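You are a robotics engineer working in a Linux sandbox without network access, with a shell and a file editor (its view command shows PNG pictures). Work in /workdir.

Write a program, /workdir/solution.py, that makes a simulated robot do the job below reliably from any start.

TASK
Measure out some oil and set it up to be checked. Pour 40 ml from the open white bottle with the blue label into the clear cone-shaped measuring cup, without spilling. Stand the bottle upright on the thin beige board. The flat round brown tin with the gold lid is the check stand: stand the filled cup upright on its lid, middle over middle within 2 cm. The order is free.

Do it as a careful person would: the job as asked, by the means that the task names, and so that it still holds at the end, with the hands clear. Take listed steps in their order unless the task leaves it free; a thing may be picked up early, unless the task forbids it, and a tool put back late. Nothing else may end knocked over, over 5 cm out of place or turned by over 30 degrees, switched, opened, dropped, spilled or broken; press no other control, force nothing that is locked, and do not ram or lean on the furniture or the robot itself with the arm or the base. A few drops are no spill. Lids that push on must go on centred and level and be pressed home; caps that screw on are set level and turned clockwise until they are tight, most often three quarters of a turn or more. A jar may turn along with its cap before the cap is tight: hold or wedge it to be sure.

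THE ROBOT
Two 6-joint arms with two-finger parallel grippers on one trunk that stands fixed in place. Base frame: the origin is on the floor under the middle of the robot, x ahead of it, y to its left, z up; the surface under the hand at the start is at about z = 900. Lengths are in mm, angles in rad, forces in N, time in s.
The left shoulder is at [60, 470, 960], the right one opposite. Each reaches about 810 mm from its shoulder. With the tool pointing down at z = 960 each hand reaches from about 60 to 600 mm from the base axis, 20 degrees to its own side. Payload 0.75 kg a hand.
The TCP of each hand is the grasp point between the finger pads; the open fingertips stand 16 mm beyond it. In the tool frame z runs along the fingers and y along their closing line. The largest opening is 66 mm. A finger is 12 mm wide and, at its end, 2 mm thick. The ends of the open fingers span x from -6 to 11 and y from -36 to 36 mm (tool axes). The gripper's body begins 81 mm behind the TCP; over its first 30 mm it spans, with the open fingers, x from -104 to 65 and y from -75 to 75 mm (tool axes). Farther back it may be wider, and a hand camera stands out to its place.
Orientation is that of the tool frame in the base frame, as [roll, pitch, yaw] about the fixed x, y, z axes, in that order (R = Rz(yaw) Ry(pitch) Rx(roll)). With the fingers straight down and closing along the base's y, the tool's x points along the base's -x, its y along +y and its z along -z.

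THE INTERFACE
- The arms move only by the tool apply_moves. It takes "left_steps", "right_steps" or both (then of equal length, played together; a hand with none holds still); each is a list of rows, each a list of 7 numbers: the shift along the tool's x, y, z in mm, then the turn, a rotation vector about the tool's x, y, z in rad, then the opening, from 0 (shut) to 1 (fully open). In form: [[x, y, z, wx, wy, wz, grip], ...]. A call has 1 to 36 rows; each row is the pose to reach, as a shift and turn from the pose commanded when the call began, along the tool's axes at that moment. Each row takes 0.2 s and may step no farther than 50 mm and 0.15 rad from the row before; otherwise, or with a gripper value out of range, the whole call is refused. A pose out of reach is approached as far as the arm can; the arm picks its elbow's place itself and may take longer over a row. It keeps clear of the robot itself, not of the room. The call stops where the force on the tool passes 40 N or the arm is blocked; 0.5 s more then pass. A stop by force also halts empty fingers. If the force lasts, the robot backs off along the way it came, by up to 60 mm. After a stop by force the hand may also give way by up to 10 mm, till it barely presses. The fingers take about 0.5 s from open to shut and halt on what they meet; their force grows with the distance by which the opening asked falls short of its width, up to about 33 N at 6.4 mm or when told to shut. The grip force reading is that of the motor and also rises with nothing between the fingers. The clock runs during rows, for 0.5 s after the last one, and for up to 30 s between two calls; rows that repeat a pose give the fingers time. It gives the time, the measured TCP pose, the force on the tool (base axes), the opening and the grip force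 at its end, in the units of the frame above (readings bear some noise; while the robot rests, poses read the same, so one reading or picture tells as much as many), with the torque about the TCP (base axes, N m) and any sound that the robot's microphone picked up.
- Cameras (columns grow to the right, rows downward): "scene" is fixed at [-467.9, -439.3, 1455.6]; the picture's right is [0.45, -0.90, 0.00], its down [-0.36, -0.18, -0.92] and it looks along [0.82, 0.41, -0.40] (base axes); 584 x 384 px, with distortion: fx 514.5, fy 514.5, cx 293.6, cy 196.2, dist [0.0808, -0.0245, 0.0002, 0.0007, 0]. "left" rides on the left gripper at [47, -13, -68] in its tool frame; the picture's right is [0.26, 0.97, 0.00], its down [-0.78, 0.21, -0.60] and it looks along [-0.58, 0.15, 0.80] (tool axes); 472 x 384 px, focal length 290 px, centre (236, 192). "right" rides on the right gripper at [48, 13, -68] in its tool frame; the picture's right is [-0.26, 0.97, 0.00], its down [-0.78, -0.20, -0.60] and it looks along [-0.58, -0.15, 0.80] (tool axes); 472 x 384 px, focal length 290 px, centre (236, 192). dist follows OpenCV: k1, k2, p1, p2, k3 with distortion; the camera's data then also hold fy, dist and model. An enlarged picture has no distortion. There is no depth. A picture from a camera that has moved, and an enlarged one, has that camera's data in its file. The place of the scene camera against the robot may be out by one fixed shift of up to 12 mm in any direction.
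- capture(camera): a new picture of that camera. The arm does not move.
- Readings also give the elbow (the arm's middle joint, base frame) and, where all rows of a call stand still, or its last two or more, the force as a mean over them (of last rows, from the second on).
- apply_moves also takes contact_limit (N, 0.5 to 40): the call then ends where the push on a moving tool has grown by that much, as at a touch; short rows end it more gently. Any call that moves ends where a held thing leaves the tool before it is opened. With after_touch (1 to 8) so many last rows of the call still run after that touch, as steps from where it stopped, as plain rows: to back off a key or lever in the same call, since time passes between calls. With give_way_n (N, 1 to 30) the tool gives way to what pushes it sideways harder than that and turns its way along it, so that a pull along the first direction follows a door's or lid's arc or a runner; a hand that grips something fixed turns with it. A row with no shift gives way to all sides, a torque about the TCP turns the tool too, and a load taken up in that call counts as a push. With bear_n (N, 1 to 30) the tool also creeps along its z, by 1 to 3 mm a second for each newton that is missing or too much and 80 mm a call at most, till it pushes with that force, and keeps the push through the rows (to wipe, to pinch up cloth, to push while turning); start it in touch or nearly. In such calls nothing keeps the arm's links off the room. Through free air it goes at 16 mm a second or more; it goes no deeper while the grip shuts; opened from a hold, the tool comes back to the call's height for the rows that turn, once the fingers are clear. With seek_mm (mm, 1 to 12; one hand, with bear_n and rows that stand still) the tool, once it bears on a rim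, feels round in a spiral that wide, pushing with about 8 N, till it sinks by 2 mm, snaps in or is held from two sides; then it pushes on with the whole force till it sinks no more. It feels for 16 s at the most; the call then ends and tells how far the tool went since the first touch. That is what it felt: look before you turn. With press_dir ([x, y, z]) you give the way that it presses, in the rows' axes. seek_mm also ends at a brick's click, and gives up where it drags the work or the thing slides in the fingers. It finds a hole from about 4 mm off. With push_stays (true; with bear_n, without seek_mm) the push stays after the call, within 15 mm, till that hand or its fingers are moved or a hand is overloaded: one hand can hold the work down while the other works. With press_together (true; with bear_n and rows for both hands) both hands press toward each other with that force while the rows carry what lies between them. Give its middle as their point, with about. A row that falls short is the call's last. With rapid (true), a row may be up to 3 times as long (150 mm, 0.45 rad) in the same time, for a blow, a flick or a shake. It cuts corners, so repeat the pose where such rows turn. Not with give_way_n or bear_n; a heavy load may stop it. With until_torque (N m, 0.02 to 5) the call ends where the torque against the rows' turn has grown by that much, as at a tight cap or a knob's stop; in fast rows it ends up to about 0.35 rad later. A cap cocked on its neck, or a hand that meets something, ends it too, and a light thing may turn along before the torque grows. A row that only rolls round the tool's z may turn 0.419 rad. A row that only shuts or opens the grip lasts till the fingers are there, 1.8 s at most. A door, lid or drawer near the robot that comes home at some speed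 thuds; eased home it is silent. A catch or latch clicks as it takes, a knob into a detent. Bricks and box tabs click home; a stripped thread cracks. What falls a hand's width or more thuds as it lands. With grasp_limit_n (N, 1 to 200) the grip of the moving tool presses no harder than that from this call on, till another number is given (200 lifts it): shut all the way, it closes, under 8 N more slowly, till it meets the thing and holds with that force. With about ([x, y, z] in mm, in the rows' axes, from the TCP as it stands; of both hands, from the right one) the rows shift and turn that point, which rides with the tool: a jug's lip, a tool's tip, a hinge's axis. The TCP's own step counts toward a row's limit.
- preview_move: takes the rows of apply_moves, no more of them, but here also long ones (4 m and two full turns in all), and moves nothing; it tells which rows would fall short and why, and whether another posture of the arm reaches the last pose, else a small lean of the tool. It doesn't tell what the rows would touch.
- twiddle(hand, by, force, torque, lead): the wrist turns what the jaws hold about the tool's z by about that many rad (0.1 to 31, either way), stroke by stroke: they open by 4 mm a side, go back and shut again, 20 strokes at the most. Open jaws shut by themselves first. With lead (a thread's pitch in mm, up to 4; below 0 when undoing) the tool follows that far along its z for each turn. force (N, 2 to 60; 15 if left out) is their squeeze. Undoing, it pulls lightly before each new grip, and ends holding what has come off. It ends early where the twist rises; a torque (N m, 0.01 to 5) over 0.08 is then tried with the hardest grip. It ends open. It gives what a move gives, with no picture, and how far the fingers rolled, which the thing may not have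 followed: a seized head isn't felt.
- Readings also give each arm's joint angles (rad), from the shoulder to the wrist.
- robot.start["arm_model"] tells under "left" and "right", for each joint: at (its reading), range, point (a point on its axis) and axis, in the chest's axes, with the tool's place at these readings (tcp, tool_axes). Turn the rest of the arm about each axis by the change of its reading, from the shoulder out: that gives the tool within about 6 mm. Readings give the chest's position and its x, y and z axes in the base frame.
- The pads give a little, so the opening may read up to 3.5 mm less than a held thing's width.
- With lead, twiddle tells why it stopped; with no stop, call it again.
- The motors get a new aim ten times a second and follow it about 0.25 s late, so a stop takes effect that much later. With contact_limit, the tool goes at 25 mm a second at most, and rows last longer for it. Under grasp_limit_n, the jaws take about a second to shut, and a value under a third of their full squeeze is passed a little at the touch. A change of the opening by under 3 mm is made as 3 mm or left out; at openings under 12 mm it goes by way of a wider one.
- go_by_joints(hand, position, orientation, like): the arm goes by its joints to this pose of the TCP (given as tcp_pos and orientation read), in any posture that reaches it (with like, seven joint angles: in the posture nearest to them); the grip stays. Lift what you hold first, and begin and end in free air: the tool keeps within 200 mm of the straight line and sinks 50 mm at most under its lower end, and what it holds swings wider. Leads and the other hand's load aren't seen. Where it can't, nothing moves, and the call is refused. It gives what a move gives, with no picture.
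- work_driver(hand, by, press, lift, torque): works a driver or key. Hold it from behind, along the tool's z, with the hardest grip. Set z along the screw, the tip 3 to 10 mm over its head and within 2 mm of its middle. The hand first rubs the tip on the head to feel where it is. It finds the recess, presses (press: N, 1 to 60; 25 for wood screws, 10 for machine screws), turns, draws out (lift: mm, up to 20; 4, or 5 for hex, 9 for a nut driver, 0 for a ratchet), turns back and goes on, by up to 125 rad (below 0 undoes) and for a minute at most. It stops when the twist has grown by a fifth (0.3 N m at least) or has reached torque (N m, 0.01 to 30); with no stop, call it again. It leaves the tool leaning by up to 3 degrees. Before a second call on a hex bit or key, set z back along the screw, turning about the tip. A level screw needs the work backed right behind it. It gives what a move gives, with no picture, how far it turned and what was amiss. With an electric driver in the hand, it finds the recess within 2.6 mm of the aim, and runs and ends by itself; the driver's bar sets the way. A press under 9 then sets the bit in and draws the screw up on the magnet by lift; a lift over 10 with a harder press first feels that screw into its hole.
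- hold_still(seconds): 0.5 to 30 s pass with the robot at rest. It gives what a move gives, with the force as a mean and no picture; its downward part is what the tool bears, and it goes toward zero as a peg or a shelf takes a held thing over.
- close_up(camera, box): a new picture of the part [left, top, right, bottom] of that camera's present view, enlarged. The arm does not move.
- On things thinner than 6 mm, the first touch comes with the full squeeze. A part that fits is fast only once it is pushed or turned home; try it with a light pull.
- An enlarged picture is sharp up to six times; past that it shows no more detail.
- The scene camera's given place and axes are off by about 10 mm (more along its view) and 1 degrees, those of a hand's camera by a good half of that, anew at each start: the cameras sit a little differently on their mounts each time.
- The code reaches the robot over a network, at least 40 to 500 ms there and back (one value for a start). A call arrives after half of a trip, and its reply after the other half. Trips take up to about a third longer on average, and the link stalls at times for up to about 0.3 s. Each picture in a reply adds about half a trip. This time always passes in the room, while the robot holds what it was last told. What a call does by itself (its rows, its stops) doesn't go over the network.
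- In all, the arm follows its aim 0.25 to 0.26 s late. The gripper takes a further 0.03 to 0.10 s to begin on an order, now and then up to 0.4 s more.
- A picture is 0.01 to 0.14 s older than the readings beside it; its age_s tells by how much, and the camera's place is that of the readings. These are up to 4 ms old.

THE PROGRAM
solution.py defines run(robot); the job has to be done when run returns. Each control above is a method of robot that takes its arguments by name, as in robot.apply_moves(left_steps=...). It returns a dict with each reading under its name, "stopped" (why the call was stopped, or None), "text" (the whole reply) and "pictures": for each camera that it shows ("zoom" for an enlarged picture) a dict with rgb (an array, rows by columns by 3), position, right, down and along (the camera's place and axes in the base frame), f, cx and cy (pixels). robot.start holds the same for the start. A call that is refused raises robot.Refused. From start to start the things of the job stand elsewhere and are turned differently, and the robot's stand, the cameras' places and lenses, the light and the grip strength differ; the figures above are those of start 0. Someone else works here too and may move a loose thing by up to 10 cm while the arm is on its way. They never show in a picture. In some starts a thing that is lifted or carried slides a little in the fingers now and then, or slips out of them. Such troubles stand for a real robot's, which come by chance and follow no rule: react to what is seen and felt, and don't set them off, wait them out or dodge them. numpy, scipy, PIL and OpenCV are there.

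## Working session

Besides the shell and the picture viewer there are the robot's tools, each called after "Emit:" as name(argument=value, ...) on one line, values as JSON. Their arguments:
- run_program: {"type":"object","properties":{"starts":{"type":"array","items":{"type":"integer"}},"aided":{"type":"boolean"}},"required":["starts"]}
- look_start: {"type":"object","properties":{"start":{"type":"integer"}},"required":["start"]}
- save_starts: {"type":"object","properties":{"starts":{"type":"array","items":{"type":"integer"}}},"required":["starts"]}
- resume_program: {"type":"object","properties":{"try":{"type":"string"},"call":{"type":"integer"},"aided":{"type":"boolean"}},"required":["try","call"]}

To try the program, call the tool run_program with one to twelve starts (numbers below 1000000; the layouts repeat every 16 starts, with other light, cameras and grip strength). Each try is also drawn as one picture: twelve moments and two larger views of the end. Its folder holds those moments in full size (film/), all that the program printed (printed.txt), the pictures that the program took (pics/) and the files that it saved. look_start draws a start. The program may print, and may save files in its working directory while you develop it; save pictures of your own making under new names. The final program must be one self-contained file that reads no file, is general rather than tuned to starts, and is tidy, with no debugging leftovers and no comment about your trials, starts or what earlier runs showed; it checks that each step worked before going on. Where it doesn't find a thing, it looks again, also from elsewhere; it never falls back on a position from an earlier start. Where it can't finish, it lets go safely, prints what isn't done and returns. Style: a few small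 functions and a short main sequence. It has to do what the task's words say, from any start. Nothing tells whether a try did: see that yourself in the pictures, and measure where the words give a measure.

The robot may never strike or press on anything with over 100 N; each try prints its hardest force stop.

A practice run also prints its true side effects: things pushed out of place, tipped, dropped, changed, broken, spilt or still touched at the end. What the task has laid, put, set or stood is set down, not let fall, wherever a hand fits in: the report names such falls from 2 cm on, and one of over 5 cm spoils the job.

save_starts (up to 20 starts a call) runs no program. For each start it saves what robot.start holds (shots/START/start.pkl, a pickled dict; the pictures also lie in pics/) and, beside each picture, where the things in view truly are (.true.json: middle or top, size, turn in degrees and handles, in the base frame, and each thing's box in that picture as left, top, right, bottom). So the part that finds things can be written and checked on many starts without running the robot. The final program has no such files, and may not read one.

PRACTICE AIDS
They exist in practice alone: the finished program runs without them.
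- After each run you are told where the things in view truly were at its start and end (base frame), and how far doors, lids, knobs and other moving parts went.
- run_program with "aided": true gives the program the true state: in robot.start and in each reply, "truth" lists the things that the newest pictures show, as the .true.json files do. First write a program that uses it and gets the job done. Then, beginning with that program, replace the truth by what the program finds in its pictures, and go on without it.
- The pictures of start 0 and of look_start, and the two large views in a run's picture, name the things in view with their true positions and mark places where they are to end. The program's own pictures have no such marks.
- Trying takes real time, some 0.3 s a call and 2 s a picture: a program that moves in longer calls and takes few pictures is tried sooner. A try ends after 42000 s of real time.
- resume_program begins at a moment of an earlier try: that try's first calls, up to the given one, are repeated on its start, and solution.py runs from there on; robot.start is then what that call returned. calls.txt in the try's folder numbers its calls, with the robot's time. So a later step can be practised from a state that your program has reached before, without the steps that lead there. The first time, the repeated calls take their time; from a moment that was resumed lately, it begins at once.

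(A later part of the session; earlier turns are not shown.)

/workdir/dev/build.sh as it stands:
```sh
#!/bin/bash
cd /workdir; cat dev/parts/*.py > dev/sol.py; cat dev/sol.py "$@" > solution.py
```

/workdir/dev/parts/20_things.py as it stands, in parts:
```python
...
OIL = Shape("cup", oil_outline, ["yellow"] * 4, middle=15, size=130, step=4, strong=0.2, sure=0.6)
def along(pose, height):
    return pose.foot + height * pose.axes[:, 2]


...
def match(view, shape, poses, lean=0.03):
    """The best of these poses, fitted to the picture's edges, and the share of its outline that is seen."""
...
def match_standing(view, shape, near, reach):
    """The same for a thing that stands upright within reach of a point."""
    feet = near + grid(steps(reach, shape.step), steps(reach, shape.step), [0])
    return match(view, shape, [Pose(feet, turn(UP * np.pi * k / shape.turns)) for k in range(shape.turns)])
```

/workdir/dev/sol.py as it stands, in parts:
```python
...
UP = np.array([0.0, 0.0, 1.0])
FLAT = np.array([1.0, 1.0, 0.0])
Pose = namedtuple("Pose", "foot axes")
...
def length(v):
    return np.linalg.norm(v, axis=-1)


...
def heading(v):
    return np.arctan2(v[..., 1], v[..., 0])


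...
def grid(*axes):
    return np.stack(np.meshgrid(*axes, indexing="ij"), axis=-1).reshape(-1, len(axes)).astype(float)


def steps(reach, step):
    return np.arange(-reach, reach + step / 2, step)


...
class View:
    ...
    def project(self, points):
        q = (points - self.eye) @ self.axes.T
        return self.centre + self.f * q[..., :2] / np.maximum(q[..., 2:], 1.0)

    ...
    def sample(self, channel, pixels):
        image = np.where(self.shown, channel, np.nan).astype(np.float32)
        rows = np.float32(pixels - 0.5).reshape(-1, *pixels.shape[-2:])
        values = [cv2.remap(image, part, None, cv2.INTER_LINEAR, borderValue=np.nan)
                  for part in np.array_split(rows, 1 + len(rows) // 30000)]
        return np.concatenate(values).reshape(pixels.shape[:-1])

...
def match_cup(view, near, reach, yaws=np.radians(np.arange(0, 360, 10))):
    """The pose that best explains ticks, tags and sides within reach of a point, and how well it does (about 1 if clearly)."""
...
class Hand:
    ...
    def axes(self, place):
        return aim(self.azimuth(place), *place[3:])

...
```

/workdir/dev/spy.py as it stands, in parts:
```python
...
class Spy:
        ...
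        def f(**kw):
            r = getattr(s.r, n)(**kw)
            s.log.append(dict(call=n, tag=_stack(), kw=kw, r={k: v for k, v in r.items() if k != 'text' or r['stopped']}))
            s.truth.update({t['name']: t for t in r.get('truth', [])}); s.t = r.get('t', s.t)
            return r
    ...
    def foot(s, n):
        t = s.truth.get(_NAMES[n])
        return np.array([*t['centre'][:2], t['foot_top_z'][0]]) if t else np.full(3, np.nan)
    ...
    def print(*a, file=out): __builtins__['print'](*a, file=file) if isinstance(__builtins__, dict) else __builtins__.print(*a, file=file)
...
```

```bash
cd /workdir/dev/parts; cat 30_cup.py 40_hand.py
```

```text
# ---------------------------------------------------------------- the clear cup and its oil

CUP = Shape("cup", None, None, middle=38, size=115, step=None, strong=None, sure=0.6)
TICKS = np.array([11.8, 21.9, 31.6, 40.6, 49.3, 57.6, 65.6])  # heights of 25, 50 ... 175 ml


def cup_radius(z):
    return 27.7 + 0.0707 * z


def cup_marks():
    """Points on the ticks and then between them; the same for the three number tags."""
    angles, heights = np.r_[grid([-0.61, -0.44, -0.26], TICKS), grid([-0.09], TICKS[1::2])].T
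    ticks = [polar(cup_radius(heights + above), angles, heights + above) for above in (0, 4.4)]
    along, heights, side = grid([3, 6, 9, 12], TICKS[1::2], [-1, 1]).T
    tags = [np.c_[cup_radius(heights) + 0.4, along, heights + side * away] for away in (0.8, 7)]
    return np.vstack(ticks), np.vstack(tags)


def cup_outline(eye, inward):
    """Points along the cup's two sides and then round its foot, this far inside its outline."""
    first, last = facing(eye, 30)
    z = np.linspace(6, 72, 12)
    sides = [polar(cup_radius(z) - inward, angle[..., None], z) for angle in (first, last)]
    return np.concatenate([*sides, arc(cup_radius(0) - inward, inward / 2, first + 0.3, last - 0.3, 15)], axis=-2)


def cup_cues(view, scale):
    """Maps of thin dark lines, of print and of wider dark bands, each from 0 to 1."""
    def cue(image, kind, size, strong):
        disk = cv2.getStructuringElement(cv2.MORPH_ELLIPSE, (int(size) // 2 * 2 + 1,) * 2)
        return np.minimum(cv2.morphologyEx(image, kind, disk) / strong, 1)

    return (cue(view.light, cv2.MORPH_BLACKHAT, max(2.6 * scale, 5), 0.2),
            cue(view.light, cv2.MORPH_GRADIENT, max(2 * scale, 3), 0.5),
            cue(cv2.GaussianBlur(view.light, (0, 0), 0.6 * scale), cv2.MORPH_BLACKHAT, 8 * scale, 0.08))


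def climb(score, starts, spread):
    """Improve each start by ever smaller trial steps. Returns the best one and its score."""
    draw = np.random.default_rng(0).normal
    for shrink in 0.75 ** np.arange(10):
        trials = starts[:, None] + shrink * np.r_[[0 * spread[0]], draw(size=(120, len(spread))) @ spread]
        scores = score(trials.reshape(-1, len(spread))).reshape(len(starts), -1)
        starts = trials[np.arange(len(starts)), scores.argmax(axis=1)]
    return starts[scores.max(axis=1).argmax()], scores.max()


def match_cup(view, near, reach, yaws=np.radians(np.arange(0, 360, 10))):
    """The pose that best explains ticks, tags and sides within reach of a point, and how well it does (about 1 if clearly)."""
    middle = CUP.middle * UP
    ray = near + middle - view.eye
    across = polar(1, heading(ray) + np.pi / 2)
    lines, lettering, bands = cup_cues(view, view.scale(near + middle))
    ticks, tags = cup_marks()

    def marks(at, axes):
        return (view.excess(lines, at[:, None] + (ticks - middle) @ axes)
                + view.excess(lettering, at[:, None] + (tags - middle) @ axes))

    def glass(at, axes):
        outside, band, inside = (view.project(at[:, None] + (cup_outline(view.eye - at, inward) - middle) @ axes)
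                                 for inward in (-3, 2.2, 8))
        dark = view.sample(bands, band) - (view.sample(bands, outside) + view.sample(bands, inside)) / 2
        shade = (view.sample(view.light, outside) - view.sample(view.light, inside)) / 0.09
        return np.nan_to_num(dark[:, :24]).mean(axis=1) + np.nan_to_num(2 * shade / (1 + shade ** 4) ** 0.75 / 1.2).mean(axis=1)

    def score(x):
        lean = turn(x[:, 3:] * FLAT).swapaxes(1, 2)
        doubt = ((x[:, 2] - near[2] - CUP.middle) / 9) ** 2 + (length(x[:, 3:5]) / 0.04) ** 2
        return marks(x[:, :3], turn(-x[:, 3:] * UP) @ lean) + glass(x[:, :3], lean) - 0.02 * doubt

    far, wide = steps(reach, 1.4), steps(reach, 2.5)
    spots = near + middle + grid(far, wide, [0]) @ turn(-heading(ray) * UP)
    scores = np.tile(glass(spots, np.eye(3)), (len(yaws), 1))
    likely = np.argsort(-scores[0])[:1500]
    scores[:, likely] += [marks(spots[likely], turn(-yaw * UP)) for yaw in yaws]
    cube = scores.reshape(len(yaws), len(far), len(wide))
    peaks = np.flatnonzero(cube == maximum_filter(cube, 5))
    which, where = np.divmod(peaks[np.argsort(-scores.flat[peaks])[:24]], len(spots))
    spread = np.diag([0, 0, 0, 0.015, 0.015, 0.07])
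    spread[:3, :3] = 0.035 * ray, 1.5 * across, np.cross(unit(ray), across)
    x, best = climb(score, np.c_[spots[where], np.outer(yaws[which], UP)], spread)
    axes = turn(x[3:] * FLAT) @ turn(x[3:] * UP)
    return Pose(x[:3] - axes @ middle, axes), best / 2.4


def level_outline(eye, level):
    """The oil's outline, and the near edge of its surface, below which it looks redder."""
    first, last = facing(eye, 26)
    return [*oil_outline(eye, level), arc(oil_radius(level), level, last - 0.3, first + 0.3, 28)]


def read_oil(view, cup):
    """The oil's volume in ml, and the cup's pose as the oil shows it."""
    channels, gap = [view.yellow] * 4 + [view.warm - view.yellow], 1.2 * view.scale(cup.foot)
    tries = grid(steps(4.5, 1.5), steps(5, 1), np.arange(1.5, 36, 0.7))
    feet = cup.foot + tries[:, :2] @ view.axes[:2]
    scores = view.contrast(channels, drawn(view, level_outline, Pose(feet, cup.axes), tries[:, 2:]), gap, 0.15)
    if scores.max() < 0.25:
        return 0.0, cup
    cup, level = Pose(feet[scores.argmax()], cup.axes), tries[scores.argmax(), 2]
    x, _ = fit_edges(view, channels, lambda x: drawn(view, level_outline, nudged(cup, x, OIL.middle), level + x[6]),
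                     np.array([5, 5, 5, 0.02, 0.02, 0.01, 2]), 0.1, 1.5 * gap)
    return float(np.interp(level + x[6], np.r_[OIL_FLOOR, TICKS], 25 * np.arange(8))), nudged(cup, x, OIL.middle)


# ---------------------------------------------------------------- the hands
# A place is [x, y, z, pitch, roll]: the fingers always point away from the shoulder, which keeps the wrist calm.

# Outline of an open finger (tool frame): along one edge to the tip, across the tip, back along the other edge.
FINGER = np.array([[17.8, 48.5, -20], [10.6, 32.8, 16], [0.4, 32.7, 16], [-11.7, 35.7, -20]])


def aim(azimuth, pitch, roll=0.0):
    """Tool axes with the fingers along azimuth and pitched down, then rolled about them."""
    z, y = polar(np.cos(pitch), azimuth, -np.sin(pitch)), polar(1, azimuth + np.pi / 2)
    return np.column_stack([np.cross(y, z), y, z]) @ turn(roll * UP)


def camera_pose(picture):
    u, _, v = np.linalg.svd([picture["right"], picture["down"], picture["along"]])
    return np.array(picture["position"], float), u @ v


class Hand:
    def __init__(self, robot, side):
        self.robot, self.side, self.grip, self.skew = robot, side, 1.0, np.eye(3)
        start = robot.start
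        self.shoulder = np.array(start["chest position"]) + start["arm_model"][side]["point"][1]
        self.read(start)
        self.told = self.home = self.place
        self.load = None
        self.whole = start["pictures"][side]
        eye, axes = camera_pose(self.whole)
        self.given_mount = self.mount = (eye - self.pos) @ self.rot, axes @ self.rot
        rgb = self.whole["rgb"] + 5.0
        self.balance = np.median(rgb.mean(axis=2, keepdims=True) / rgb, axis=(0, 1))
        self.calibrate(self.whole)

    def read(self, reply):
        self.pos = np.array(reply[self.side + "_tcp_pos"], float)
        self.read_rot = Rotation.from_euler("xyz", reply[self.side + "_orientation"]).as_matrix()
        self.opening = reply[self.side + "_opening"]

    @property
    def rot(self):
        """The tool's axes: as read, put right by what the camera has seen of upright things."""
        roll = turn(self.place_with(self.read_rot)[4] * UP)
        return self.read_rot @ roll.T @ self.skew @ roll

    @property
    def place(self):
        return self.place_with(self.rot)

    def place_with(self, rot):
        level = aim(self.azimuth(self.pos), 0).T @ rot
        return np.r_[self.pos, np.arctan2(level[0, 2], level[2, 2]), np.arctan2(level[1, 0], level[1, 1])]

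    def level(self, pose):
        """Take a thing that has been seen standing as the vertical. Returns its pose, put right."""
        right = np.cross(pose.axes[:, 2], UP)
        self.skew = self.skew @ turn(right @ self.rot)
        return Pose(self.pos + turn(right) @ (pose.foot - self.pos), turn(right) @ pose.axes)

    def azimuth(self, point):
        return heading(point[:3] - self.shoulder)

    def radius(self, point):
        return length((point[:3] - self.shoulder) * FLAT)

    def axes(self, place):
        return aim(self.azimuth(place), *place[3:])

    def play(self, way, **options):
        """Command these places, one a row."""
        axes = self.axes(self.told)
        rows = [[*((place - self.told)[:3] @ axes), *Rotation.from_matrix(axes.T @ self.axes(place)).as_rotvec(),
                 self.grip] for place in way]
        reply = self.robot.apply_moves(**{self.side + "_steps": np.array(rows).tolist()}, **options)
        self.read(reply)
        self.told = self.place_with(self.read_rot) if reply["stopped"] else way[-1]
        if reply["stopped"]:
            raise Trouble(f"the {self.side} arm stopped: {reply['stopped']}")

    def shift(self, change, speed=30.0):
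        """Change the commanded place along a straight line; speed is in mm a row."""
        goal = self.told + change
        turns = Rotation.from_matrix([self.axes(place) for place in line(self.told, goal, 20)])
        swing = 20 * (turns[:-1].inv() * turns[1:]).magnitude().max()
        rows = int(np.ceil(max(length(change[:3]) / speed, swing / min(speed / 200, 0.13), 1)))
        for part in np.array_split(line(self.told, goal, rows)[1:], 1 + rows // 37):
            self.play(part)

    def go(self, place, speed=30.0, within=6.0):
        """Move, and make up for what the soft joints leave undone; a miss to the side counts threefold."""
        for _ in range(6):
            self.shift(place - self.place, speed)
            if length((place[:3] - self.pos) @ aim(self.azimuth(place), 0) * [1, 3, 1]) < within:
                return

    def squeeze(self, force):
        """Shut the fingers with this force; with none, open them."""
        self.grip = float(not force)
        self.play([self.told], grasp_limit_n=force or 200)

    def backed(self, place, distance):
        """The place this far back on a gentle slope, or as far as the arm folds."""
        distance = np.clip(self.radius(place) - 205, 0, distance)
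        return place + np.r_[polar(-distance, self.azimuth(place), distance / 4), 0, 0]

    def placing(self, point, goal, pitch, roll=0.0):
        """The place at which this point of the tool's frame comes to the goal."""
        place = np.r_[goal, pitch, roll]
        for _ in range(3):
            place[:3] = goal - self.axes(place) @ point
        return place

    def view_of(self, picture):
        """The picture as a View, with the camera's mount as the fingers showed it."""
        eye, axes = camera_pose(picture)
        self.read_rot = axes.T @ self.given_mount[1]
        self.pos = eye - self.read_rot @ self.given_mount[0]
        hidden = [self.pos + polygon @ self.rot.T for polygon in self.fingers if self.grip == 1]
        return View(picture, self.pos + self.rot @ self.mount[0], self.mount[1] @ self.rot.T, hidden, self.balance)

    def look(self, at=None, across=None):
        """A new view; with a point and a size in mm, an enlarged one of that part."""
        if at is None:
            return self.view_of(self.robot.capture(camera=self.side)["pictures"][self.side])
        whole = self.whole
        q = self.mount[1] @ ((at - self.pos) @ self.rot - self.mount[0])
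        size = np.array(whole["rgb"].shape[1::-1], float)
        half = size / 2 * np.clip(across * whole["f"] / max(q[2], 1) / size[1], 0.2, 1)
        middle = np.clip([whole["cx"], whole["cy"]] + whole["f"] * q[:2] / max(q[2], 1), half, size - half)
        box = [int(round(v)) for v in (*(middle - half), *(middle + half))]
        return self.view_of(self.robot.close_up(camera=self.side, box=box)["pictures"]["zoom"])

    def vantage(self, point, away, height):
        """The place from which the camera, this far away and this high, sees a spot just under the fingertips."""
        reach, way = self.radius(point), self.azimuth(point)
        radius = np.clip(reach - away, 120, 480)
        pitch = min(np.arctan2(height, reach - radius) + 0.37, np.pi / 2)
        return self.placing(self.mount[0] * [1, 0, 1], self.shoulder * FLAT + polar(radius, way, BENCH + height), pitch)

    def calibrate(self, picture):
        """Find how the camera really sits on the gripper, from the outline of the open fingers."""
        eye, axes = self.given_mount
        view = View(picture, eye, axes)
        edges = [line(a, b, n) for finger in (FINGER[::-1], FINGER * [1, -1, 1])
                 for a, b, n in zip(finger, finger[1:], (12, 5, 12))]
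        shifts = grid(steps(18, 2), steps(14, 2), steps(15, 5))
        eye_shift = shifts[view.contrast([view.light] * 6, [edge - shifts[:, None] for edge in edges], 4, 0.5).argmax()]
        x, share = fit_edges(view, [view.light] * 6,
                             lambda x: [(edge - eye - eye_shift - x[:3]) @ turn(x[3:]) + eye for edge in edges],
                             np.array([5, 5, 5, 0.006, 0.006, 0.006]), 0.4, 10)
        self.mount = eye + eye_shift + x[:3], axes @ turn(x[3:]).T
        whole = np.vstack([1.9 * FINGER[0] - 0.9 * FINGER[1], FINGER[1:3], 2.2 * FINGER[3] - 1.2 * FINGER[2], [-20, 70, -50]])
        self.fingers = [whole, whole * [1, -1, 1]]
        return share
```

```bash
cd /workdir/dev/parts; cat 50_job.py; cat ../spy.py
```

```text
# ---------------------------------------------------------------- finding things

last_seen = {}


def sight(hand, shape, near, reach, leeway=0.0):
    """The thing's pose, if the hand's camera shows it standing within reach of a point."""
    view = hand.look(near + shape.middle * UP, shape.size + 2 * reach)
    pose, share = match_cup(view, near, reach) if shape is CUP else match_standing(view, shape, near, reach)
    if share > shape.sure - leeway:
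        return hand.level(pose) if share > shape.sure and shape is not OIL else pose


def resight(hand, shape, reach):
    """The same for a thing that should be near where it was last seen."""
    pose = sight(hand, shape, last_seen[shape.name], reach, leeway=0.22)
    if not pose:
        raise Trouble(f"the {shape.name} is no longer where it was")
    last_seen[shape.name] = pose.foot
    return pose


def find(hand, shape):
    """Search the bench, from where the thing was last seen or else the middle, and confirm it from closer by."""
    spots = grid([400, 280, 520], steps(400, 200), [BENCH])
    first = last_seen.get(shape.name, spots[2])
    costs = length((spots - first) * [3, 1, 0]) + 0.5 * length(spots - hand.shoulder)
    for spot in [first, *(spot for spot in spots[costs.argsort()] if length(spot - first) > 50)]:
        hand.go(hand.vantage(spot, 290, 300), speed=45, within=60)
        pose = sight(hand, shape, spot, 150, leeway=0.15)
        if pose:
            hand.go(hand.vantage(pose.foot, 240, 230), within=40)
            pose = sight(hand, shape, pose.foot, 45)
        if pose:
            last_seen[shape.name] = pose.foot
            return pose.foot
    raise Trouble(f"the {shape.name} is not to be seen")


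# ---------------------------------------------------------------- taking, carrying and setting down

Grasp = namedtuple("Grasp", "shape height pitch force")
Load = namedtuple("Load", "grasp pose width origin")  # the pose is in the tool's frame

BOTTLE_GRASP, CUP_GRASP = Grasp(BOTTLE, 80, 0.2, 35), Grasp(OIL, 32, 0.95, 16)
PADS = np.array([4.5, 0.0, 0.0])
RISE = np.array([0.0, 0.0, 1.0, 0.0, 0.0])


def held(hand):
    return Pose(hand.pos + hand.rot @ hand.load.pose.foot, hand.rot @ hand.load.pose.axes)


def in_tool(hand, pose):
    return Pose((pose.foot - hand.pos) @ hand.rot, hand.rot.T @ pose.axes)


def holding(hand):
    return hand.load and abs(hand.opening - hand.load.width) < 6


def bringing(hand, goal, height=0.0, roll=0.0):
    """The place at which the held thing's axis, at this height over its foot, comes to the goal."""
    foot, axes = hand.load.pose
    return hand.placing(foot + height * axes[:, 2], goal, hand.load.grasp.pitch, roll)


def check_hold(hand):
    """Make sure that the thing still sits well in the fingers, and note how."""
    grasp, expected = hand.load.grasp, held(hand)
    feet = expected.foot + grid(steps(4, 2), steps(4, 2), steps(20, 2))
    pose, share = match(hand.look(), grasp.shape, [Pose(feet, expected.axes)], lean=0.08)
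    height = (hand.pos - pose.foot) @ pose.axes[:, 2]
    if not holding(hand) or share < 0.3 or abs(height - grasp.height) > 18:
        raise Trouble(f"the {grasp.shape.name} has slipped")
    hand.load = hand.load._replace(pose=in_tool(hand, pose))


def take(hand, grasp):
    """Come up to the thing along the fingers, looking again on the way, grip it and lift it."""
    foot = find(hand, grasp.shape)
    for back in 110, 72, 48, 32, 16, 0:
        place = hand.backed(hand.placing(PADS, foot + grasp.height * UP, grasp.pitch), back)
        hand.go(place, speed=6 + back / 5, within=max(back / 8, 4.5))
        if back:
            foot = resight(hand, grasp.shape, max(0.6 * back, 12)).foot
    hand.squeeze(grasp.force)
    if hand.opening < 45:
        raise Trouble(f"the fingers missed the {grasp.shape.name}")
    hand.load = Load(grasp, in_tool(hand, Pose(foot, np.eye(3))), hand.opening, hand.place)
    hand.go(hand.place + 40 * RISE, speed=10, within=10)
    check_hold(hand)


def carry(hand, place):
    """Take the load there, swinging the arm where it is drawn in the most."""
    near, far = sorted((hand.pos, place[:3]), key=hand.radius)
    corner = hand.shoulder * FLAT + polar(hand.radius(near), hand.azimuth(far), max(near[2], far[2]))
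    hand.go(np.r_[corner, place[3:]], speed=15, within=25)
    hand.go(place, speed=15, within=10)


def lower(hand):
    """Let the load down in short steps, until the hand no longer follows. At first its joints stick."""
    slack, heights = 30, [hand.pos[2]] * 2
    while slack > 0 and heights[0] - heights[-1] < 90:
        hand.shift(-4 * RISE)
        heights.append(hand.pos[2])
        slack = 7 if heights[-3] - heights[-1] > 6.5 else slack - 4 + heights[-2] - heights[-1]
    hand.shift(8 * RISE)


def release(hand):
    """Open the fingers and take them clear."""
    hand.squeeze(None)
    hand.load = None
    hand.go(hand.backed(hand.place, 75), speed=10, within=25)
    hand.go(hand.place + max(BENCH + 230 - hand.pos[2], 0) * RISE, within=40)


def let_go(hand):
    """Put back whatever the hand still holds, and clear the bench."""
    if holding(hand):
        with suppress(Trouble):
            carry(hand, hand.load.origin + 40 * RISE)
        with suppress(Trouble):
            lower(hand)
    with suppress(Trouble):
        release(hand)


def off_middle(watcher, shape, near, base, gap=0.0):
    """The way from a thing to the middle of its base, given how far it is above that."""
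    middle = along(resight(watcher, base, 20), TOPS[base.name])
    near = near * FLAT + (middle[2] + gap) * UP
    view = watcher.look(near + shape.middle * UP, shape.size + 80)
    pose, share = match_standing(view, shape, near, 48)
    if share < 0.3:
        raise Trouble(f"the {shape.name} is not to be seen over the {base.name}")
    ray = pose.foot - view.eye
    return (middle - view.eye - ray * (near - view.eye)[2] / ray[2]) * FLAT


def stand(hand, watcher, base, tolerance):
    """Stand the load on the middle of the base, as the other hand's camera shows the two."""
    shape, top = hand.load.grasp.shape, BENCH + TOPS[base.name]
    place = bringing(hand, last_seen[base.name] * FLAT + (top + 25) * UP)
    carry(hand, place)
    check_hold(hand)
    watcher.go(watcher.vantage(last_seen[base.name], 300, 260), speed=45, within=40)
    resight(watcher, base, 140)
    foot = held(hand).foot
    miss = off_middle(watcher, shape, foot, base, gap=foot[2] - top)
    for _ in range(3):
        hand.go(place, speed=10, within=10)
        place = place + np.r_[miss, 0, 0]
        hand.go(place, speed=10, within=5)
        lower(hand)
        foot = last_seen[shape.name] = held(hand).foot
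        miss = off_middle(watcher, shape, foot, base)
        if length(miss) < 8:
            break
    release(hand)
    miss = length(off_middle(watcher, shape, foot, base))
    if miss > tolerance:
        raise Trouble(f"the {shape.name} stands off the middle of the {base.name}")
    print(f"The {shape.name} stands on the {base.name}, {miss:.0f} mm from its middle.")


# ---------------------------------------------------------------- pouring

DOSE = 40.0
TIP = np.radians([0.0, 0.0, 0.0, 0.0, -1.0])


def over(hand, cup):
    """The place from which the bottle's mouth tips over the middle of the cup."""
    return bringing(hand, cup.foot + 122 * UP, MOUTH + 2, -np.pi / 2) * [1, 1, 1, 1, 0]


def off_course(hand, view, cup, place, reach):
    """What has to be added to the place to pour from, by where the view shows the bottle's mouth."""
    foot, axes = held(hand)
    ought = Pose(foot + (over(hand, cup) - place)[:3], axes)
    feet = ought.foot + grid(steps(reach, NECK.step), steps(reach, NECK.step), steps(reach, 9)) @ view.axes
    pose, share = match(view, NECK, [Pose(feet, axes)], lean=0.05)
    if share < 0.4:
        raise Trouble("the bottle's mouth is not to be seen")
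    return np.r_[along(ought, MOUTH) - along(pose, MOUTH), 0, 0]


def gauge(watcher, cup):
    """A view of the cup and the mouth above it, and the oil in the cup in ml."""
    view = watcher.look(cup.foot + 90 * UP, 200)
    volume = read_oil(view, cup)[0]
    if not volume and match_cup(view, cup.foot, 8, heading(cup.axes.T[:1]))[1] < 0.42:
        raise Trouble("the cup is no longer where it was")
    return view, volume


def trickle(hand, watcher, cup):
    """Tip on while the oil runs too slowly and back while it runs too fast, until the dose is nearly in."""
    (view, volume), gain = gauge(watcher, cup), 0.0
    while volume + gain < DOSE - 0.5:
        if hand.place[4] < -2.0:
            raise Trouble("no more oil comes")
        wanted = np.clip((DOSE - volume) / 4, 0.8, 5)
        miss = off_course(hand, view, cup, hand.place, 18)
        hand.shift(np.clip(0.25 * (wanted - gain) + 0.08 * wanted, -1.5, 1.0) * TIP + 0.6 * miss * (length(miss) > 6))
        before, (view, volume) = volume, gauge(watcher, cup)
        gain = max(volume - before, 0)


def observe(watcher):
    find(watcher, CUP)
    return resight(watcher, CUP, 20)


def pour(hand, watcher, cup):
    """Bring the bottle's mouth over the cup, by sight from the side, and fill that up to the dose."""
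    for _ in range(2):
        cup = sight(watcher, CUP, cup.foot, 20) or observe(watcher)
        place, aside = over(hand, cup), np.r_[turn(hand.azimuth(cup.foot) * UP) @ [-40, -80, 0], 0, 0]
        beside = place + aside + (hand.load.origin[2] + 45 - place[2]) * RISE
        carry(hand, beside)
    check_hold(hand)
    try:
        hand.go(beside + 42 * TIP, speed=15, within=10)
        for now, then, reach in (1, 0.35, 63), (0.35, 0, 27):
            view = watcher.look(cup.foot + 170 * UP + now * aside[:3], 150 + 2 * reach)
            place = place + off_course(hand, view, cup, place, reach)
            hand.go(place + then * aside + 48 * TIP, speed=10)
        for _ in range(4):
            trickle(hand, watcher, cup)
            hand.shift(-6 * TIP)
            hand.robot.hold_still(seconds=2)
            volume = gauge(watcher, cup)[1]
            if volume > DOSE - 1.5:
                return volume
            hand.shift(5 * TIP)
        raise Trouble("the cup does not fill")
    finally:
        hand.shift((np.degrees(hand.told[4]) + 40) * TIP, speed=15)
        hand.go(place + aside, speed=15, within=15)


# ---------------------------------------------------------------- the job

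def measure_out(left, right):
    """pour 40 ml of oil into the cup"""
    find(right, BOARD)
    cup = observe(left)
    take(right, BOTTLE_GRASP)
    print(f"The cup holds {pour(right, left, cup):.0f} ml.")


def stand_bottle(left, right):
    """stand the bottle on the board"""
    release(left)
    if not right.load:
        find(right, BOARD)
        take(right, BOTTLE_GRASP)
    stand(right, left, BOARD, tolerance=30)


def stand_cup(left, right):
    """stand the cup on the tin"""
    right.go(right.home, speed=45, within=60)
    find(left, TIN)
    take(left, CUP_GRASP)
    stand(left, right, TIN, tolerance=15)


def attempt(step, left, right):
    for _ in range(4):
        try:
            step(left, right)
            return True
        except (Trouble, left.robot.Refused) as trouble:
            print(f"Trouble: {trouble}.")
            let_go(right)
            let_go(left)
    return False


def run(robot):
    last_seen.clear()
    left, right = Hand(robot, "left"), Hand(robot, "right")
    to_do = [measure_out, stand_bottle, stand_cup]
    while to_do and attempt(to_do[0], left, right):
        del to_do[0]
    for step in to_do:
        print(f"Not done: {step.__doc__}.")


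# ---- development only: record everything
import pickle as _pk, sys as _sys, traceback as _tb, time as _time
_NAMES = {'bottle': 'oil bottle', 'cup': 'measuring cup', 'neck': 'oil bottle', 'board': 'batch board', 'tin': 'wax tin'}
def _stack():
    f, out = _sys._getframe(1), []
    while f:
        n = f.f_code.co_name
        if n == 'run': break
        if n not in ('f', 'w', 'play', 'shift', 'look', '_stack', '<genexpr>', 'resight', 'attempt'): out.append(n)
        f = f.f_back
    return '/'.join(out[::-1])
class Spy:
    def __init__(s, robot):
        s.r, s.start, s.Refused, s.log = robot, robot.start, robot.Refused, []
        s.log.append(dict(call='start', tag='', kw={}, r=robot.start))
        s.truth = {t['name']: t for t in robot.start.get('truth', [])}
        s.t = 0
    def __getattr__(s, n):
        def f(**kw):
            r = getattr(s.r, n)(**kw)
            s.log.append(dict(call=n, tag=_stack(), kw=kw, r={k: v for k, v in r.items() if k != 'text' or r['stopped']}))
            s.truth.update({t['name']: t for t in r.get('truth', [])}); s.t = r.get('t', s.t)
            return r
        return f
    def save(s):
        _pk.dump(s.log, open('log.pkl', 'wb'))
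    def foot(s, n):
        t = s.truth.get(_NAMES[n])
        return np.array([*t['centre'][:2], t['foot_top_z'][0]]) if t else np.full(3, np.nan)
_job = run
def run(robot):
    np.set_printoptions(precision=1, suppress=True, linewidth=170)
    spy = Spy(robot); G = globals()
    out = open('detail.txt', 'w')
    def print(*a, file=out): __builtins__['print'](*a, file=file) if isinstance(__builtins__, dict) else __builtins__.print(*a, file=file)
    G['print'] = lambda *a: (print(len(spy.log) - 1, *a), print(len(spy.log) - 1, *a, file=_sys.stdout))
    def wrap(name, show):
        g = G[name]
        def w(*a, **k):
            r = g(*a, **k); show(r, *a, **k); return r
        G[name] = w
    def note(shape, r):
        spy.log[-1].setdefault('fits', []).append((shape, tuple(r[0]), r[1]))
        print(f'{len(spy.log)-1:3d} {spy.t:6.1f}', spy.log[-1]['tag'], shape, f'{r[1]:.2f}', r[0].foot, 'err', r[0].foot - spy.foot(shape), f'tilt {np.degrees(tilt(r[0])):.1f}')
    wrap('match', lambda r, view, shape, *a, **k: note(shape.name, r))
    wrap('match_cup', lambda r, *a, **k: note('cup', r))
    def oil(r, view, cup):
        spy.log[-1]['oil'] = (r[0], tuple(r[1]), tuple(cup))
        m = [e for e in spy.log if 'right_joint angles' in e['r']][-1]['r']
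        print(f'{len(spy.log)-1:3d} {spy.t:6.1f} oil {r[0]:.1f}', r[1].foot - cup.foot, 'q7 %.1f' % np.degrees(m['right_joint angles'][-1]))
    wrap('read_oil', oil)
    def om(r, watcher, shape, near, base, gap=0):
        print(f'{len(spy.log)-1:3d} {spy.t:6.1f} MISS', shape.name, r[:2], 'true', (spy.foot(base.name) - spy.foot(shape.name))[:2], f'gap {gap:.0f}')
    wrap('off_middle', om)
    def oc(r, hand, view, cup, place, reach):
        spy.log[-1]['miss'] = r
        print(f'{len(spy.log)-1:3d} {spy.t:6.1f} COURSE', r[:3], 'roll %.1f' % np.degrees(hand.place[4]))
    wrap('off_course', oc)
    _play = Hand.play
    def w(self, way, **k):
        try: _play(self, way, **k)
        finally: spy.log[-1]['told'] = self.told.copy()
    Hand.play = w
    _view = Hand.view_of
    def w(self, picture):
        spy.log[-1]['skew'] = self.skew.copy(); return _view(self, picture)
    Hand.view_of = w
    try:
        _job(spy)
    except Exception:
        _tb.print_exc(file=_sys.stdout)
    finally:
        spy.save(); out.close()
```

```bash
cd /workdir/dev; ls ../runs | tail -12; cat flow.py; python flow.py ../runs/020_start13 2>&1 | tail -32
```

```text
018_start28
018_start3
018_start30
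018_start31
018_start34
018_start39
019_start1
019_start13
020_start13
020_start2
020_start3
020_start7
import sys; from tools import *
for n in sys.argv[1:]:
    R=Run(n); rows=[]; told=None
    for i,e in enumerate(R.log):
        r=e['r']
        if 'right_joint angles' in r: q=np.degrees(r['right_joint angles']); t=r['t']; z=r['right_tcp_pos'][2]; R.H['right'].read(r); roll=np.degrees(R.H['right'].place[4])
        if 'told' in e and 'right_steps' in e['kw']: told=np.degrees(e['told'][4])
        if 'oil' in e: rows.append((i,t,told,roll,q[6],e['oil'][0]))
    k=[j for j,r in enumerate(rows) if r[-1]>0][0]; A=np.array(rows[k-2:]); np.set_printoptions(precision=2,linewidth=220,formatter={'float':'{:6.2f}'.format})
    print(n,'dt %.2f'%np.median(np.diff(A[:,1]))); print(' told',-A[:,2]); print(' roll',-A[:,3]); print(' vol ',A[:,5])
../runs/020_start13 dt 1.40
 told [ 83.07  84.07  85.07  84.72  85.23  86.23  86.85  86.25  85.35  85.06  85.49  85.66  85.59  85.75  85.90  86.16  80.16]
 roll [ 82.90  83.97  84.78  84.76  85.01  86.17  86.96  86.63  85.48  85.44  85.44  85.49  85.49  85.73  86.17  86.17  80.21]
 vol  [  0.00   0.00   8.00  12.57  14.83  18.93  25.98  32.16  34.99  34.74  35.54  36.84  37.27  37.75  37.62  44.12  44.49]
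```

```bash
cd /workdir/dev; cat tools.py; cat pours.py; cat show.py; cat oils.py; cat det.sh
```

```text
import sys, pickle, json, glob, time, numpy as np, cv2
sys.path.insert(0,'/workdir/dev')
import sol
from sol import *
class Fake:
    def __init__(s, start): s.start=start
def start(s): return pickle.load(open(f'/workdir/shots/{s}/start.pkl','rb'))
def hands(st):
    H={}
    for h in ('left','right'):
        H[h]=Hand(Fake(st),h)
    return H
def canvas(pic, view=None, sc=1):
    im=pic['rgb'][:,:,::-1].copy()
    if view is not None: im[~view.shown]=im[~view.shown]//2+np.uint8([60,0,0])
    return cv2.resize(im,None,fx=sc,fy=sc,interpolation=cv2.INTER_CUBIC) if sc!=1 else im
def draw(im, view, curves, col=(0,255,0), sc=1, normals=False):
    for c in curves:
        u=view.project(c)*sc-.5
        if np.abs(u).max()<5000: cv2.polylines(im,[np.int32(np.round(u*16))],False,col,1,cv2.LINE_AA,4)
    if normals:
        for m,n in zip(*view.trace(curves)): cv2.line(im,tuple(int(i) for i in m*sc),tuple(int(i) for i in m*sc+6*n),(0,0,255))
def text(im,t,y=14): cv2.putText(im,t,(4,y),0,0.45,(0,0,0),3); cv2.putText(im,t,(4,y),0,0.45,(0,255,255),1)
def sheet(ims, cols, f='/workdir/dev/v.png', sc=1):
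    h=max(i.shape[0] for i in ims); w=max(i.shape[1] for i in ims); rows=(len(ims)+cols-1)//cols
    G=np.zeros((rows*h,cols*w,3),np.uint8)
    for k,i in enumerate(ims): G[k//cols*h:k//cols*h+i.shape[0],k%cols*w:k%cols*w+i.shape[1]]=i
    cv2.imwrite(f,G if sc==1 else cv2.resize(G,None,fx=sc,fy=sc,interpolation=cv2.INTER_AREA))
np.set_printoptions(precision=2,suppress=True,linewidth=170)
NAMES=dict(bottle='oil bottle',cup='measuring cup',board='batch board',tin='wax tin')
def records(run):
    """yield (tag, side, picture, hand, truth) for each picture of a spied run"""
    log=pickle.load(open(run+'/log.pkl','rb')); st=log[0]['r']; H=hands(st)
    T={t['name']:t for t in st.get('truth',[])}
    for i,e in enumerate(log[1:]):
        T={**T,**{t['name']:t for t in e['r'].get('truth',[])}}
        if e['call']=='apply_moves':
            for h in H:
                if h+'_steps' in e['kw']: H[h].grip=e['kw'][h+'_steps'][-1][6]
        if e['call'] in ('capture','close_up') and e['kw']['camera']!='scene':
            side=e['kw']['camera']; pic=list(e['r']['pictures'].values())[0]
            yield e['tag'],side,pic,H[side],T
def foot(T,n):
    t=T[NAMES.get(n,n)]; return np.array([*t['centre'][:2],t['foot_top_z'][0]])
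SH={'bottle':BOTTLE,'tin':TIN,'board':BOARD,'cup':OIL,'neck':NECK}
class Run:
    def __init__(s,name):
        s.dir=(glob.glob(f'/workdir/runs/{name}') or glob.glob(f'/workdir/runs/{name}*'))[0]; s.log=pickle.load(open(s.dir+'/log.pkl','rb')); s.H=hands(s.log[0]['r'])
    def at(s,i):
        """picture, view, truth of call i"""
        T={}
        for e in s.log[:i+1]:
            T.update({t['name']:t for t in e['r'].get('truth',[])})
            if e['call']=='apply_moves':
                for h in s.H:
                    if h+'_steps' in e['kw']: s.H[h].grip=e['kw'][h+'_steps'][-1][6]
                    s.H[h].read(e['r'])
        e=s.log[i]; pic=list(e['r']['pictures'].values())[0]; s.hand=s.H[e['kw']['camera']]
        s.hand.skew=e.get('skew',np.eye(3))
        return pic,s.hand.view_of(pic),T
    def show(s,i,sc=1,plain=False):
        pic,v,T=s.at(i); im=canvas(pic,None,sc); e=s.log[i]
        for name,pose,share in ([] if plain else e.get('fits',[])):
            pose=Pose(*pose)
            if name=='cup' and ('observe' in e['tag'] or 'pour' in e['tag']):
                draw(im,v,[pose.foot+arc(cup_radius(z),z,0,2*np.pi,40)@pose.axes.T for z in (0,75)],sc=sc)
            elif name in SH: draw(im,v,drawn(v,SH[name].outline,pose),sc=sc)
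            text(im,f'{name} {share:.2f}',30)
        if 'oil' in e and e['oil'][0] and not plain:
            draw(im,v,drawn(v,oil_outline,Pose(*e['oil'][1]),np.interp(e['oil'][0],25*np.arange(8),np.r_[OIL_FLOOR,TICKS])),sc=sc); text(im,'%.1f ml'%e['oil'][0],30)
        text(im,f"{i} {e['tag'][-40:]}")
        return im
import sys; from tools import *
np.set_printoptions(precision=1)
def mouth(T):
    t=T['oil bottle']; return t
for n in sys.argv[1:]:
    R=Run(n); k=0
    rows=[(i,e) for i,e in enumerate(R.log) if 'oil' in e or 'miss' in e]
    for j,(i,e) in enumerate(rows):
        vol=e['oil'][0] if 'oil' in e else None
        if not (vol or j<3 or j%8==0): continue
        pic,v,T=R.at(i); f={x[0]:x for x in e.get('fits',[])}; h=R.H['right']; b=T['oil bottle']; c=foot(T,'cup')
        A=aim(h.azimuth(c),0)[:,[2,1,0]]*[1,1,-1]
        s=f"{i} vol {vol and round(vol,1)} tilt {b['tilt']} cup {f['cup'][2] if 'cup' in f else 0:.2f}"
        if 'neck' in f:
            p=Pose(*f['neck'][1]); cup=Pose(*[x for _,x in rows if 'oil' in x][0]['oil'][2])
            ax=polar(np.sin(np.radians(b['tilt'])),heading(p.axes[:,2]),np.cos(np.radians(b['tilt'])))
            s+=f" neck {f['neck'][2]:.2f} seen {(along(p,MOUTH)-cup.foot)@A} true {(np.array(b['centre'])+(MOUTH-79)*ax-c)@A} miss {e['miss'][:3]@A if 'miss' in e else ''}"
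        print(s)
import sys; from tools import *
# show.py cols scale RUN:i,j,k ...
ims=[]
for a in sys.argv[3:]:
    n,ii=a.split(':'); R=Run(n); ims+=[R.show(int(i.rstrip('p')),plain=i.endswith('p')) for i in ii.split(',')]
sheet(ims,int(sys.argv[1]),sc=float(sys.argv[2]))
import sys; from tools import *
# oils.py cols RUN:i,j  (re-evaluated; i+'p' plain)
ims=[]
for a in sys.argv[2:]:
    n,ii=a.split(':'); R=Run(n)
    for i in ii.split(','):
        plain=i.endswith('p'); i=int(i.rstrip('p')); pic,v,T=R.at(i); cup=Pose(*R.log[i]['oil'][2]); vol,p=read_oil(v,cup)
        im=canvas(pic,None,2)
        if vol and not plain: draw(im,v,[*drawn(v,oil_outline,p,L:=np.interp(vol,25*np.arange(8),np.r_[OIL_FLOOR,TICKS])),p.foot+arc(oil_radius(L),L,0,6.3,40)@p.axes.T],sc=2)
        u=np.int32(v.project(cup.foot+22*UP)*2); im=cv2.copyMakeBorder(im,200,200,200,200,0)[u[1]+50:u[1]+300,u[0]+75:u[0]+325].copy(); text(im,f'{i} {vol:.1f}'); ims.append(im)
sheet(ims,int(sys.argv[1]))
#!/bin/bash
# det.sh RUN from to
awk -v a=$2 -v b=$3 '$1>=a && $1<=b && !/ oil 0.0 /' /workdir/runs/$1/detail.txt | sed -E 's/measure_out\//M\//; s/stand_bottle\//B\//; s/stand_cup\//C\//; s/\/sight//; s/ +/ /g; s/^ ?([0-9]+) [0-9.]+ /\1 /; s/\[ /[/g'
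```

```bash
cd /workdir/dev; ./build.sh dev/spy.py; cat > cupchk.py <<'E'
import sys; from tools import *
from multiprocessing import Pool
def one(n):
    R=Run(n); out=[]
    rows=[i for i,e in enumerate(R.log) if 'oil' in e and not e['oil'][0]]
    prev=None
    for i in rows[::3]:
        pic,v,T=R.at(i); cup=Pose(*R.log[i]['oil'][2])
        t=time.time(); p,s=match_cup(v,cup.foot,50,heading(cup.axes.T[:1])); dt=time.time()-t
        out.append('%.0f/%.2f'%(length((p.foot-cup.foot)*FLAT),s))
    return n+' %.1fs '%dt+' '.join(out)
with Pool(4) as P:
    for s in P.map(one,sys.argv[1:]): print(s)
E
nproc; python cupchk.py 019_start1 020_start13 020_start2 020_start3 020_start7
```

```text
2
019_start1 1.2s 5/0.94 10/0.93 6/0.94 8/0.95 7/0.92 8/0.94 6/0.93 8/0.93 6/0.93 8/0.94 7/0.94 19/0.86 12/0.93
020_start13 1.1s 6/0.51 5/0.54 8/0.53 10/0.56 9/0.61 7/0.62 5/0.66 5/0.67 8/0.71 5/0.74 5/0.74 6/0.74 5/0.72 6/0.70
020_start2 1.3s 17/0.49 21/0.53 21/0.47 20/0.48 17/0.53 18/0.55 16/0.55 13/0.57 16/0.54 10/0.57 16/0.55 11/0.59 10/0.57 12/0.56 13/0.52 18/0.62
020_start3 0.6s 7/0.53 4/0.57 5/0.58 6/0.57 6/0.60 4/0.59 2/0.61 5/0.57 3/0.57 4/0.55 2/0.48 2/0.48 41/0.47 41/0.48
020_start7 0.5s 4/0.82 4/0.83 4/0.82 4/0.85 1/0.87 3/0.86 3/0.83 3/0.83 5/0.83 3/0.83 3/0.84 3/0.81 3/0.82 2/0.83
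```

```bash
cd /workdir/dev; cat > cupchk.py <<'E'
import sys; from tools import *
def patch(v,cup,shift=(0,0),m=0):
    a,b=steps(30+m,.7),steps(42+m,.7)
    spots=along(cup,38)+(grid(a,b)+shift)@v.axes[:2]
    p=np.nan_to_num(v.sample(v.light,v.project(spots)),nan=4.5).reshape(len(a),len(b))
    p=cv2.GaussianBlur(p,(0,0),0.8)
    return np.clip(cv2.medianBlur(p,5)-p,-.1,.1) if MODE==0 else np.minimum(cv2.morphologyEx(p,cv2.MORPH_BLACKHAT,np.ones((7,7))),.2)
for n in sys.argv[1:]:
  R=Run(n)
  rows=[i for i,e in enumerate(R.log) if 'oil' in e and not e['oil'][0]]
  ref=[i for i,e in enumerate(R.log[:rows[0]]) if any(f[0]=='cup' for f in e.get('fits',[]))][-1]
  cup=Pose(*R.log[rows[0]]['oil'][2]); v0=R.at(ref)[1]
  V=[R.at(i)[1] for i in rows[::5]]
  for MODE in 0,1:
    out=[]
    for v in V:
        C=cv2.matchTemplate(patch(v,cup,m=35),patch(v0,cup),cv2.TM_CCOEFF_NORMED); c=len(C)//2
        t=C[c-6:c+7,c-6:c+7].max(); k=np.array(np.unravel_index(C.argmax(),C.shape))-c; C[c-14:c+15,c-14:c+15]=0
        out.append('%.2f/%.2f%s'%(t,C.max(),k))
    print(n,MODE,*out)
E
python cupchk.py 019_start1 020_start13 020_start2 020_start3 020_start7
```

```text
Traceback (most recent call last):
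  File "/workdir/dev/cupchk.py", line 17, in <module>
    C=cv2.matchTemplate(patch(v,cup,m=35),patch(v0,cup),cv2.TM_CCOEFF_NORMED); c=len(C)//2
                        ~~~~~^^^^^^^^^^^^
  File "/workdir/dev/cupchk.py", line 5, in patch
    p=np.nan_to_num(v.sample(v.light,v.project(spots)),nan=4.5).reshape(len(a),len(b))
                    ~~~~~~~~^^^^^^^^^^^^^^^^^^^^^^^^^^
  File "/workdir/dev/sol.py", line 102, in sample
    values = [cv2.remap(image, part, None, cv2.INTER_LINEAR, borderValue=np.nan)
              ~~~~~~~~~^^^^^^^^^^^^^^^^^^^^^^^^^^^^^^^^^^^^^^^^^^^^^^^^^^^^^^^^^
cv2.error: OpenCV(4.12.0) /io/opencv/modules/imgproc/src/imgwarp.cpp:1713: error: (-215:Assertion failed) dst.cols < SHRT_MAX && dst.rows < SHRT_MAX && src.cols < SHRT_MAX && src.rows < SHRT_MAX in function 'remap'
```

```bash
cd /workdir/dev; sed -i 's/v.project(spots)),nan=4.5)/v.project(spots).reshape(len(a),len(b),2)),nan=4.5)/' cupchk.py; python cupchk.py 019_start1 020_start13 020_start2 020_start3 020_start7
```

```text
019_start1 0 0.55/0.34[-4  2] 0.56/0.34[-4  2] 0.58/0.38[-4  2] 0.57/0.37[-4  2] 0.56/0.36[-4  2] 0.56/0.35[-4  2] 0.58/0.36[-4  2] 0.57/0.35[-4  2]
019_start1 1 0.54/0.32[-2  2] 0.57/0.36[-2  2] 0.56/0.36[-2  2] 0.55/0.37[-2  2] 0.53/0.35[-2  2] 0.57/0.38[-2  2] 0.58/0.40[-2  2] 0.64/0.40[-2  2]
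020_start13 0 0.53/0.10[-1  0] 0.53/0.11[-1  0] 0.54/0.11[-1  0] 0.56/0.11[-2  0] 0.59/0.12[-1  0] 0.55/0.11[-1  0] 0.55/0.10[-1  0] 0.55/0.10[-1  0] 0.54/0.10[-1  0]
020_start13 1 0.64/0.25[-1  1] 0.64/0.24[-1  1] 0.64/0.29[-1  1] 0.65/0.30[-1  1] 0.66/0.32[-1  1] 0.66/0.33[-1  1] 0.65/0.30[-1  1] 0.66/0.28[-1  1] 0.70/0.25[-1  1]
020_start2 0 0.53/0.13[0 3] 0.52/0.16[0 3] 0.52/0.14[0 3] 0.49/0.14[0 3] 0.49/0.18[0 3] 0.48/0.18[-1  3] 0.49/0.16[0 3] 0.54/0.16[0 3] 0.52/0.12[0 3] 0.43/0.09[0 3]
020_start2 1 0.60/0.39[0 4] 0.60/0.41[0 4] 0.59/0.41[0 4] 0.62/0.41[0 4] 0.61/0.43[0 4] 0.62/0.45[0 4] 0.66/0.46[0 4] 0.69/0.48[0 4] 0.67/0.42[0 3] 0.58/0.37[0 4]
020_start3 0 0.69/0.17[-3  5] 0.72/0.18[-3  5] 0.71/0.19[-3  5] 0.70/0.21[-3  5] 0.69/0.22[-3  5] 0.69/0.22[-3  5] 0.63/0.22[-3  5] 0.65/0.23[-3  5] 0.50/0.17[-3  5]
020_start3 1 0.66/0.29[-3  5] 0.65/0.28[-3  5] 0.65/0.29[-3  5] 0.64/0.27[-3  5] 0.63/0.26[-3  5] 0.65/0.27[-3  5] 0.65/0.28[-3  5] 0.66/0.27[-3  5] 0.56/0.25[-3  5]
020_start7 0 0.79/0.29[-2  1] 0.78/0.30[-2  1] 0.78/0.30[-2  1] 0.81/0.31[-2  1] 0.80/0.30[-2  1] 0.82/0.31[-2  1] 0.77/0.31[-2  1] 0.75/0.31[-2  1] 0.71/0.29[-2  1]
020_start7 1 0.70/0.35[-2  1] 0.69/0.35[-1  1] 0.71/0.36[-2  1] 0.70/0.34[-2  1] 0.68/0.36[-2  1] 0.71/0.36[-2  1] 0.70/0.34[-2  1] 0.72/0.31[-2  1] 0.70/0.30[-2  1]
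```

```bash
cd /workdir/runs; python - <<'E'
import re,glob,collections,numpy as np
D=collections.defaultdict(list)
for f in glob.glob('019_*/detail.txt')+glob.glob('020_*/detail.txt'):
    for l in open(f):
        m=re.match(r'\s*(\d+)\s+[\d.]+ (\S+) (\w+) ([\d.]+) \[(.*?)\] err \[(.*?)\] tilt ([\d.]+)',l)
        if m and m[2].endswith('sight') and float(m[4])>.5:
            p=np.array(m[5].split(),float); e=np.array(m[6].split(),float)
            D[(m[3],'find' if 'find' in m[2] else 'other', m[2].split('/')[0])].append((p[2]-900,np.hypot(*e[:2]),float(m[4]),float(m[7])))
np.set_printoptions(precision=2,suppress=True,linewidth=200)
for k,v in sorted(D.items()):
    v=np.array(v); print(k,len(v),'z',v[:,0].min().round(),v[:,0].max().round(),'xy',v[:,1].max().round(),'share',v[:,2].min(),np.median(v[:,2]),'tilt',v[:,3].max())
E
cat 020_start3/printed.txt | head; ls 020_start3
```

```text
('board', 'find', 'measure_out') 19 z -34.0 4.0 xy 233.0 share 0.58 1.0 tilt 6.0
('board', 'other', 'stand_bottle') 25 z -13.0 6.0 xy 30.0 share 0.52 0.81 tilt 2.5
('bottle', 'find', 'measure_out') 24 z -8.0 4.0 xy 20.0 share 0.54 0.61 tilt 1.7
('bottle', 'other', 'measure_out') 23 z -5.0 11.0 xy 53.0 share 0.52 0.91 tilt 4.4
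('cup', 'find', 'measure_out') 18 z -9.0 6.0 xy 32.0 share 0.61 0.885 tilt 2.8
('cup', 'find', 'stand_cup') 12 z -21.0 2.0 xy 27.0 share 0.57 0.85 tilt 3.0
('cup', 'other', 'measure_out') 19 z -10.0 6.0 xy 28.0 share 0.9 1.05 tilt 2.2
('cup', 'other', 'stand_cup') 22 z -10.0 -1.0 xy 13.0 share 0.53 0.65 tilt 3.2
('tin', 'find', 'stand_cup') 10 z -7.0 1.0 xy 29.0 share 0.83 1.0 tilt 1.6
('tin', 'other', 'stand_cup') 23 z -12.0 7.0 xy 14.0 share 0.57 0.76 tilt 3.5
151 The cup holds 40 ml.
182 The bottle stands on the board, 8 mm from its middle.
183 Trouble: the right arm stopped: stopped in row 14 (right hand): the force on the tool passed its limit at 40 N (the readings are from after the stop) (hand on the other arm); the commanded pose is now the measured one.
247 The cup stands on the tin, 8 mm from its middle.
calls.txt
detail.txt
film
film.png
log.pkl
pics
printed.txt
solution.py
```

```bash
cd /workdir/dev; cat > capchk.py <<'E'
import sys; from tools import *
for n in sys.argv[1:]:
  R=Run(n); out=[]
  for i,e in enumerate(R.log):
    if e['call']=='close_up' and 'find' in e['tag']:
      pic,v,T=R.at(i); name=[k for k in T if 'lid' in k or 'cap' in k]
      if not name: continue
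      c=foot(T,name[0]); u=v.project(c)
      if (u>30).all() and (u<np.array(pic['rgb'].shape[1::-1])-30).all():
        p,s=match_standing(v,OIL,c*FLAT+900*UP,32)
        out.append('%d d%.0f s%.2f z%.0f'%(i,length(c-v.eye),s,p.foot[2]-900))
  print(n,name,' | '.join(out))
E
python capchk.py 019_start1 019_start13 020_start13 020_start2 020_start3 020_start7
```

```text
019_start1 ['lid'] 4 d411 s0.33 z-32 | 12 d475 s0.00 z0 | 197 d470 s0.00 z-0 | 203 d463 s0.00 z-0
019_start13 ['lid'] 4 d411 s0.50 z-43 | 8 d474 s0.52 z-29 | 10 d406 s0.23 z-10 | 15 d401 s0.38 z-41 | 17 d373 s0.42 z-6 | 35 d483 s0.30 z-13 | 37 d396 s0.23 z-10 | 40 d420 s0.39 z15 | 42 d421 s0.38 z-9 | 44 d370 s0.67 z-36 | 50 d407 s0.30 z-35 | 52 d370 s0.58 z-27 | 54 d361 s0.28 z-13 | 86 d480 s0.30 z-11 | 88 d402 s0.28 z-12 | 91 d423 s0.33 z13 | 93 d421 s0.47 z-21 | 95 d370 s0.75 z-37 | 101 d408 s0.38 z-51 | 103 d370 s0.46 z-23 | 105 d359 s0.25 z-14 | 137 d487 s0.28 z-9 | 139 d401 s0.20 z-6 | 142 d423 s0.33 z12 | 144 d419 s0.42 z-14 | 146 d371 s0.32 z-16 | 152 d408 s0.30 z-20 | 154 d369 s0.58 z-27
020_start13 ['lid'] 4 d409 s0.33 z-21 | 8 d474 s0.50 z-26 | 10 d397 s0.40 z-39 | 15 d402 s0.33 z-28 | 17 d373 s0.42 z-8 | 210 d470 s0.50 z-28 | 216 d474 s0.25 z-9 | 218 d391 s0.30 z-33
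020_start2 ['lid'] 4 d442 s0.32 z-9 | 10 d438 s0.26 z-1 | 12 d409 s0.20 z-4 | 17 d306 s0.25 z-11 | 234 d436 s0.30 z-15 | 236 d567 s0.50 z-10 | 240 d495 s0.30 z-14 | 242 d398 s0.25 z-13
020_start3 ['lid'] 4 d409 s0.28 z-11 | 8 d378 s0.33 z-5 | 10 d474 s0.46 z-5 | 192 d482 s0.46 z-7 | 194 d485 s0.46 z-10 | 196 d526 s0.46 z-10
020_start7 ['lid'] 4 d409 s0.28 z-20 | 8 d473 s0.25 z-13 | 15 d405 s0.25 z-17 | 208 d471 s0.38 z-14 | 214 d408 s0.25 z-11 | 218 d462 s0.32 z-13
```

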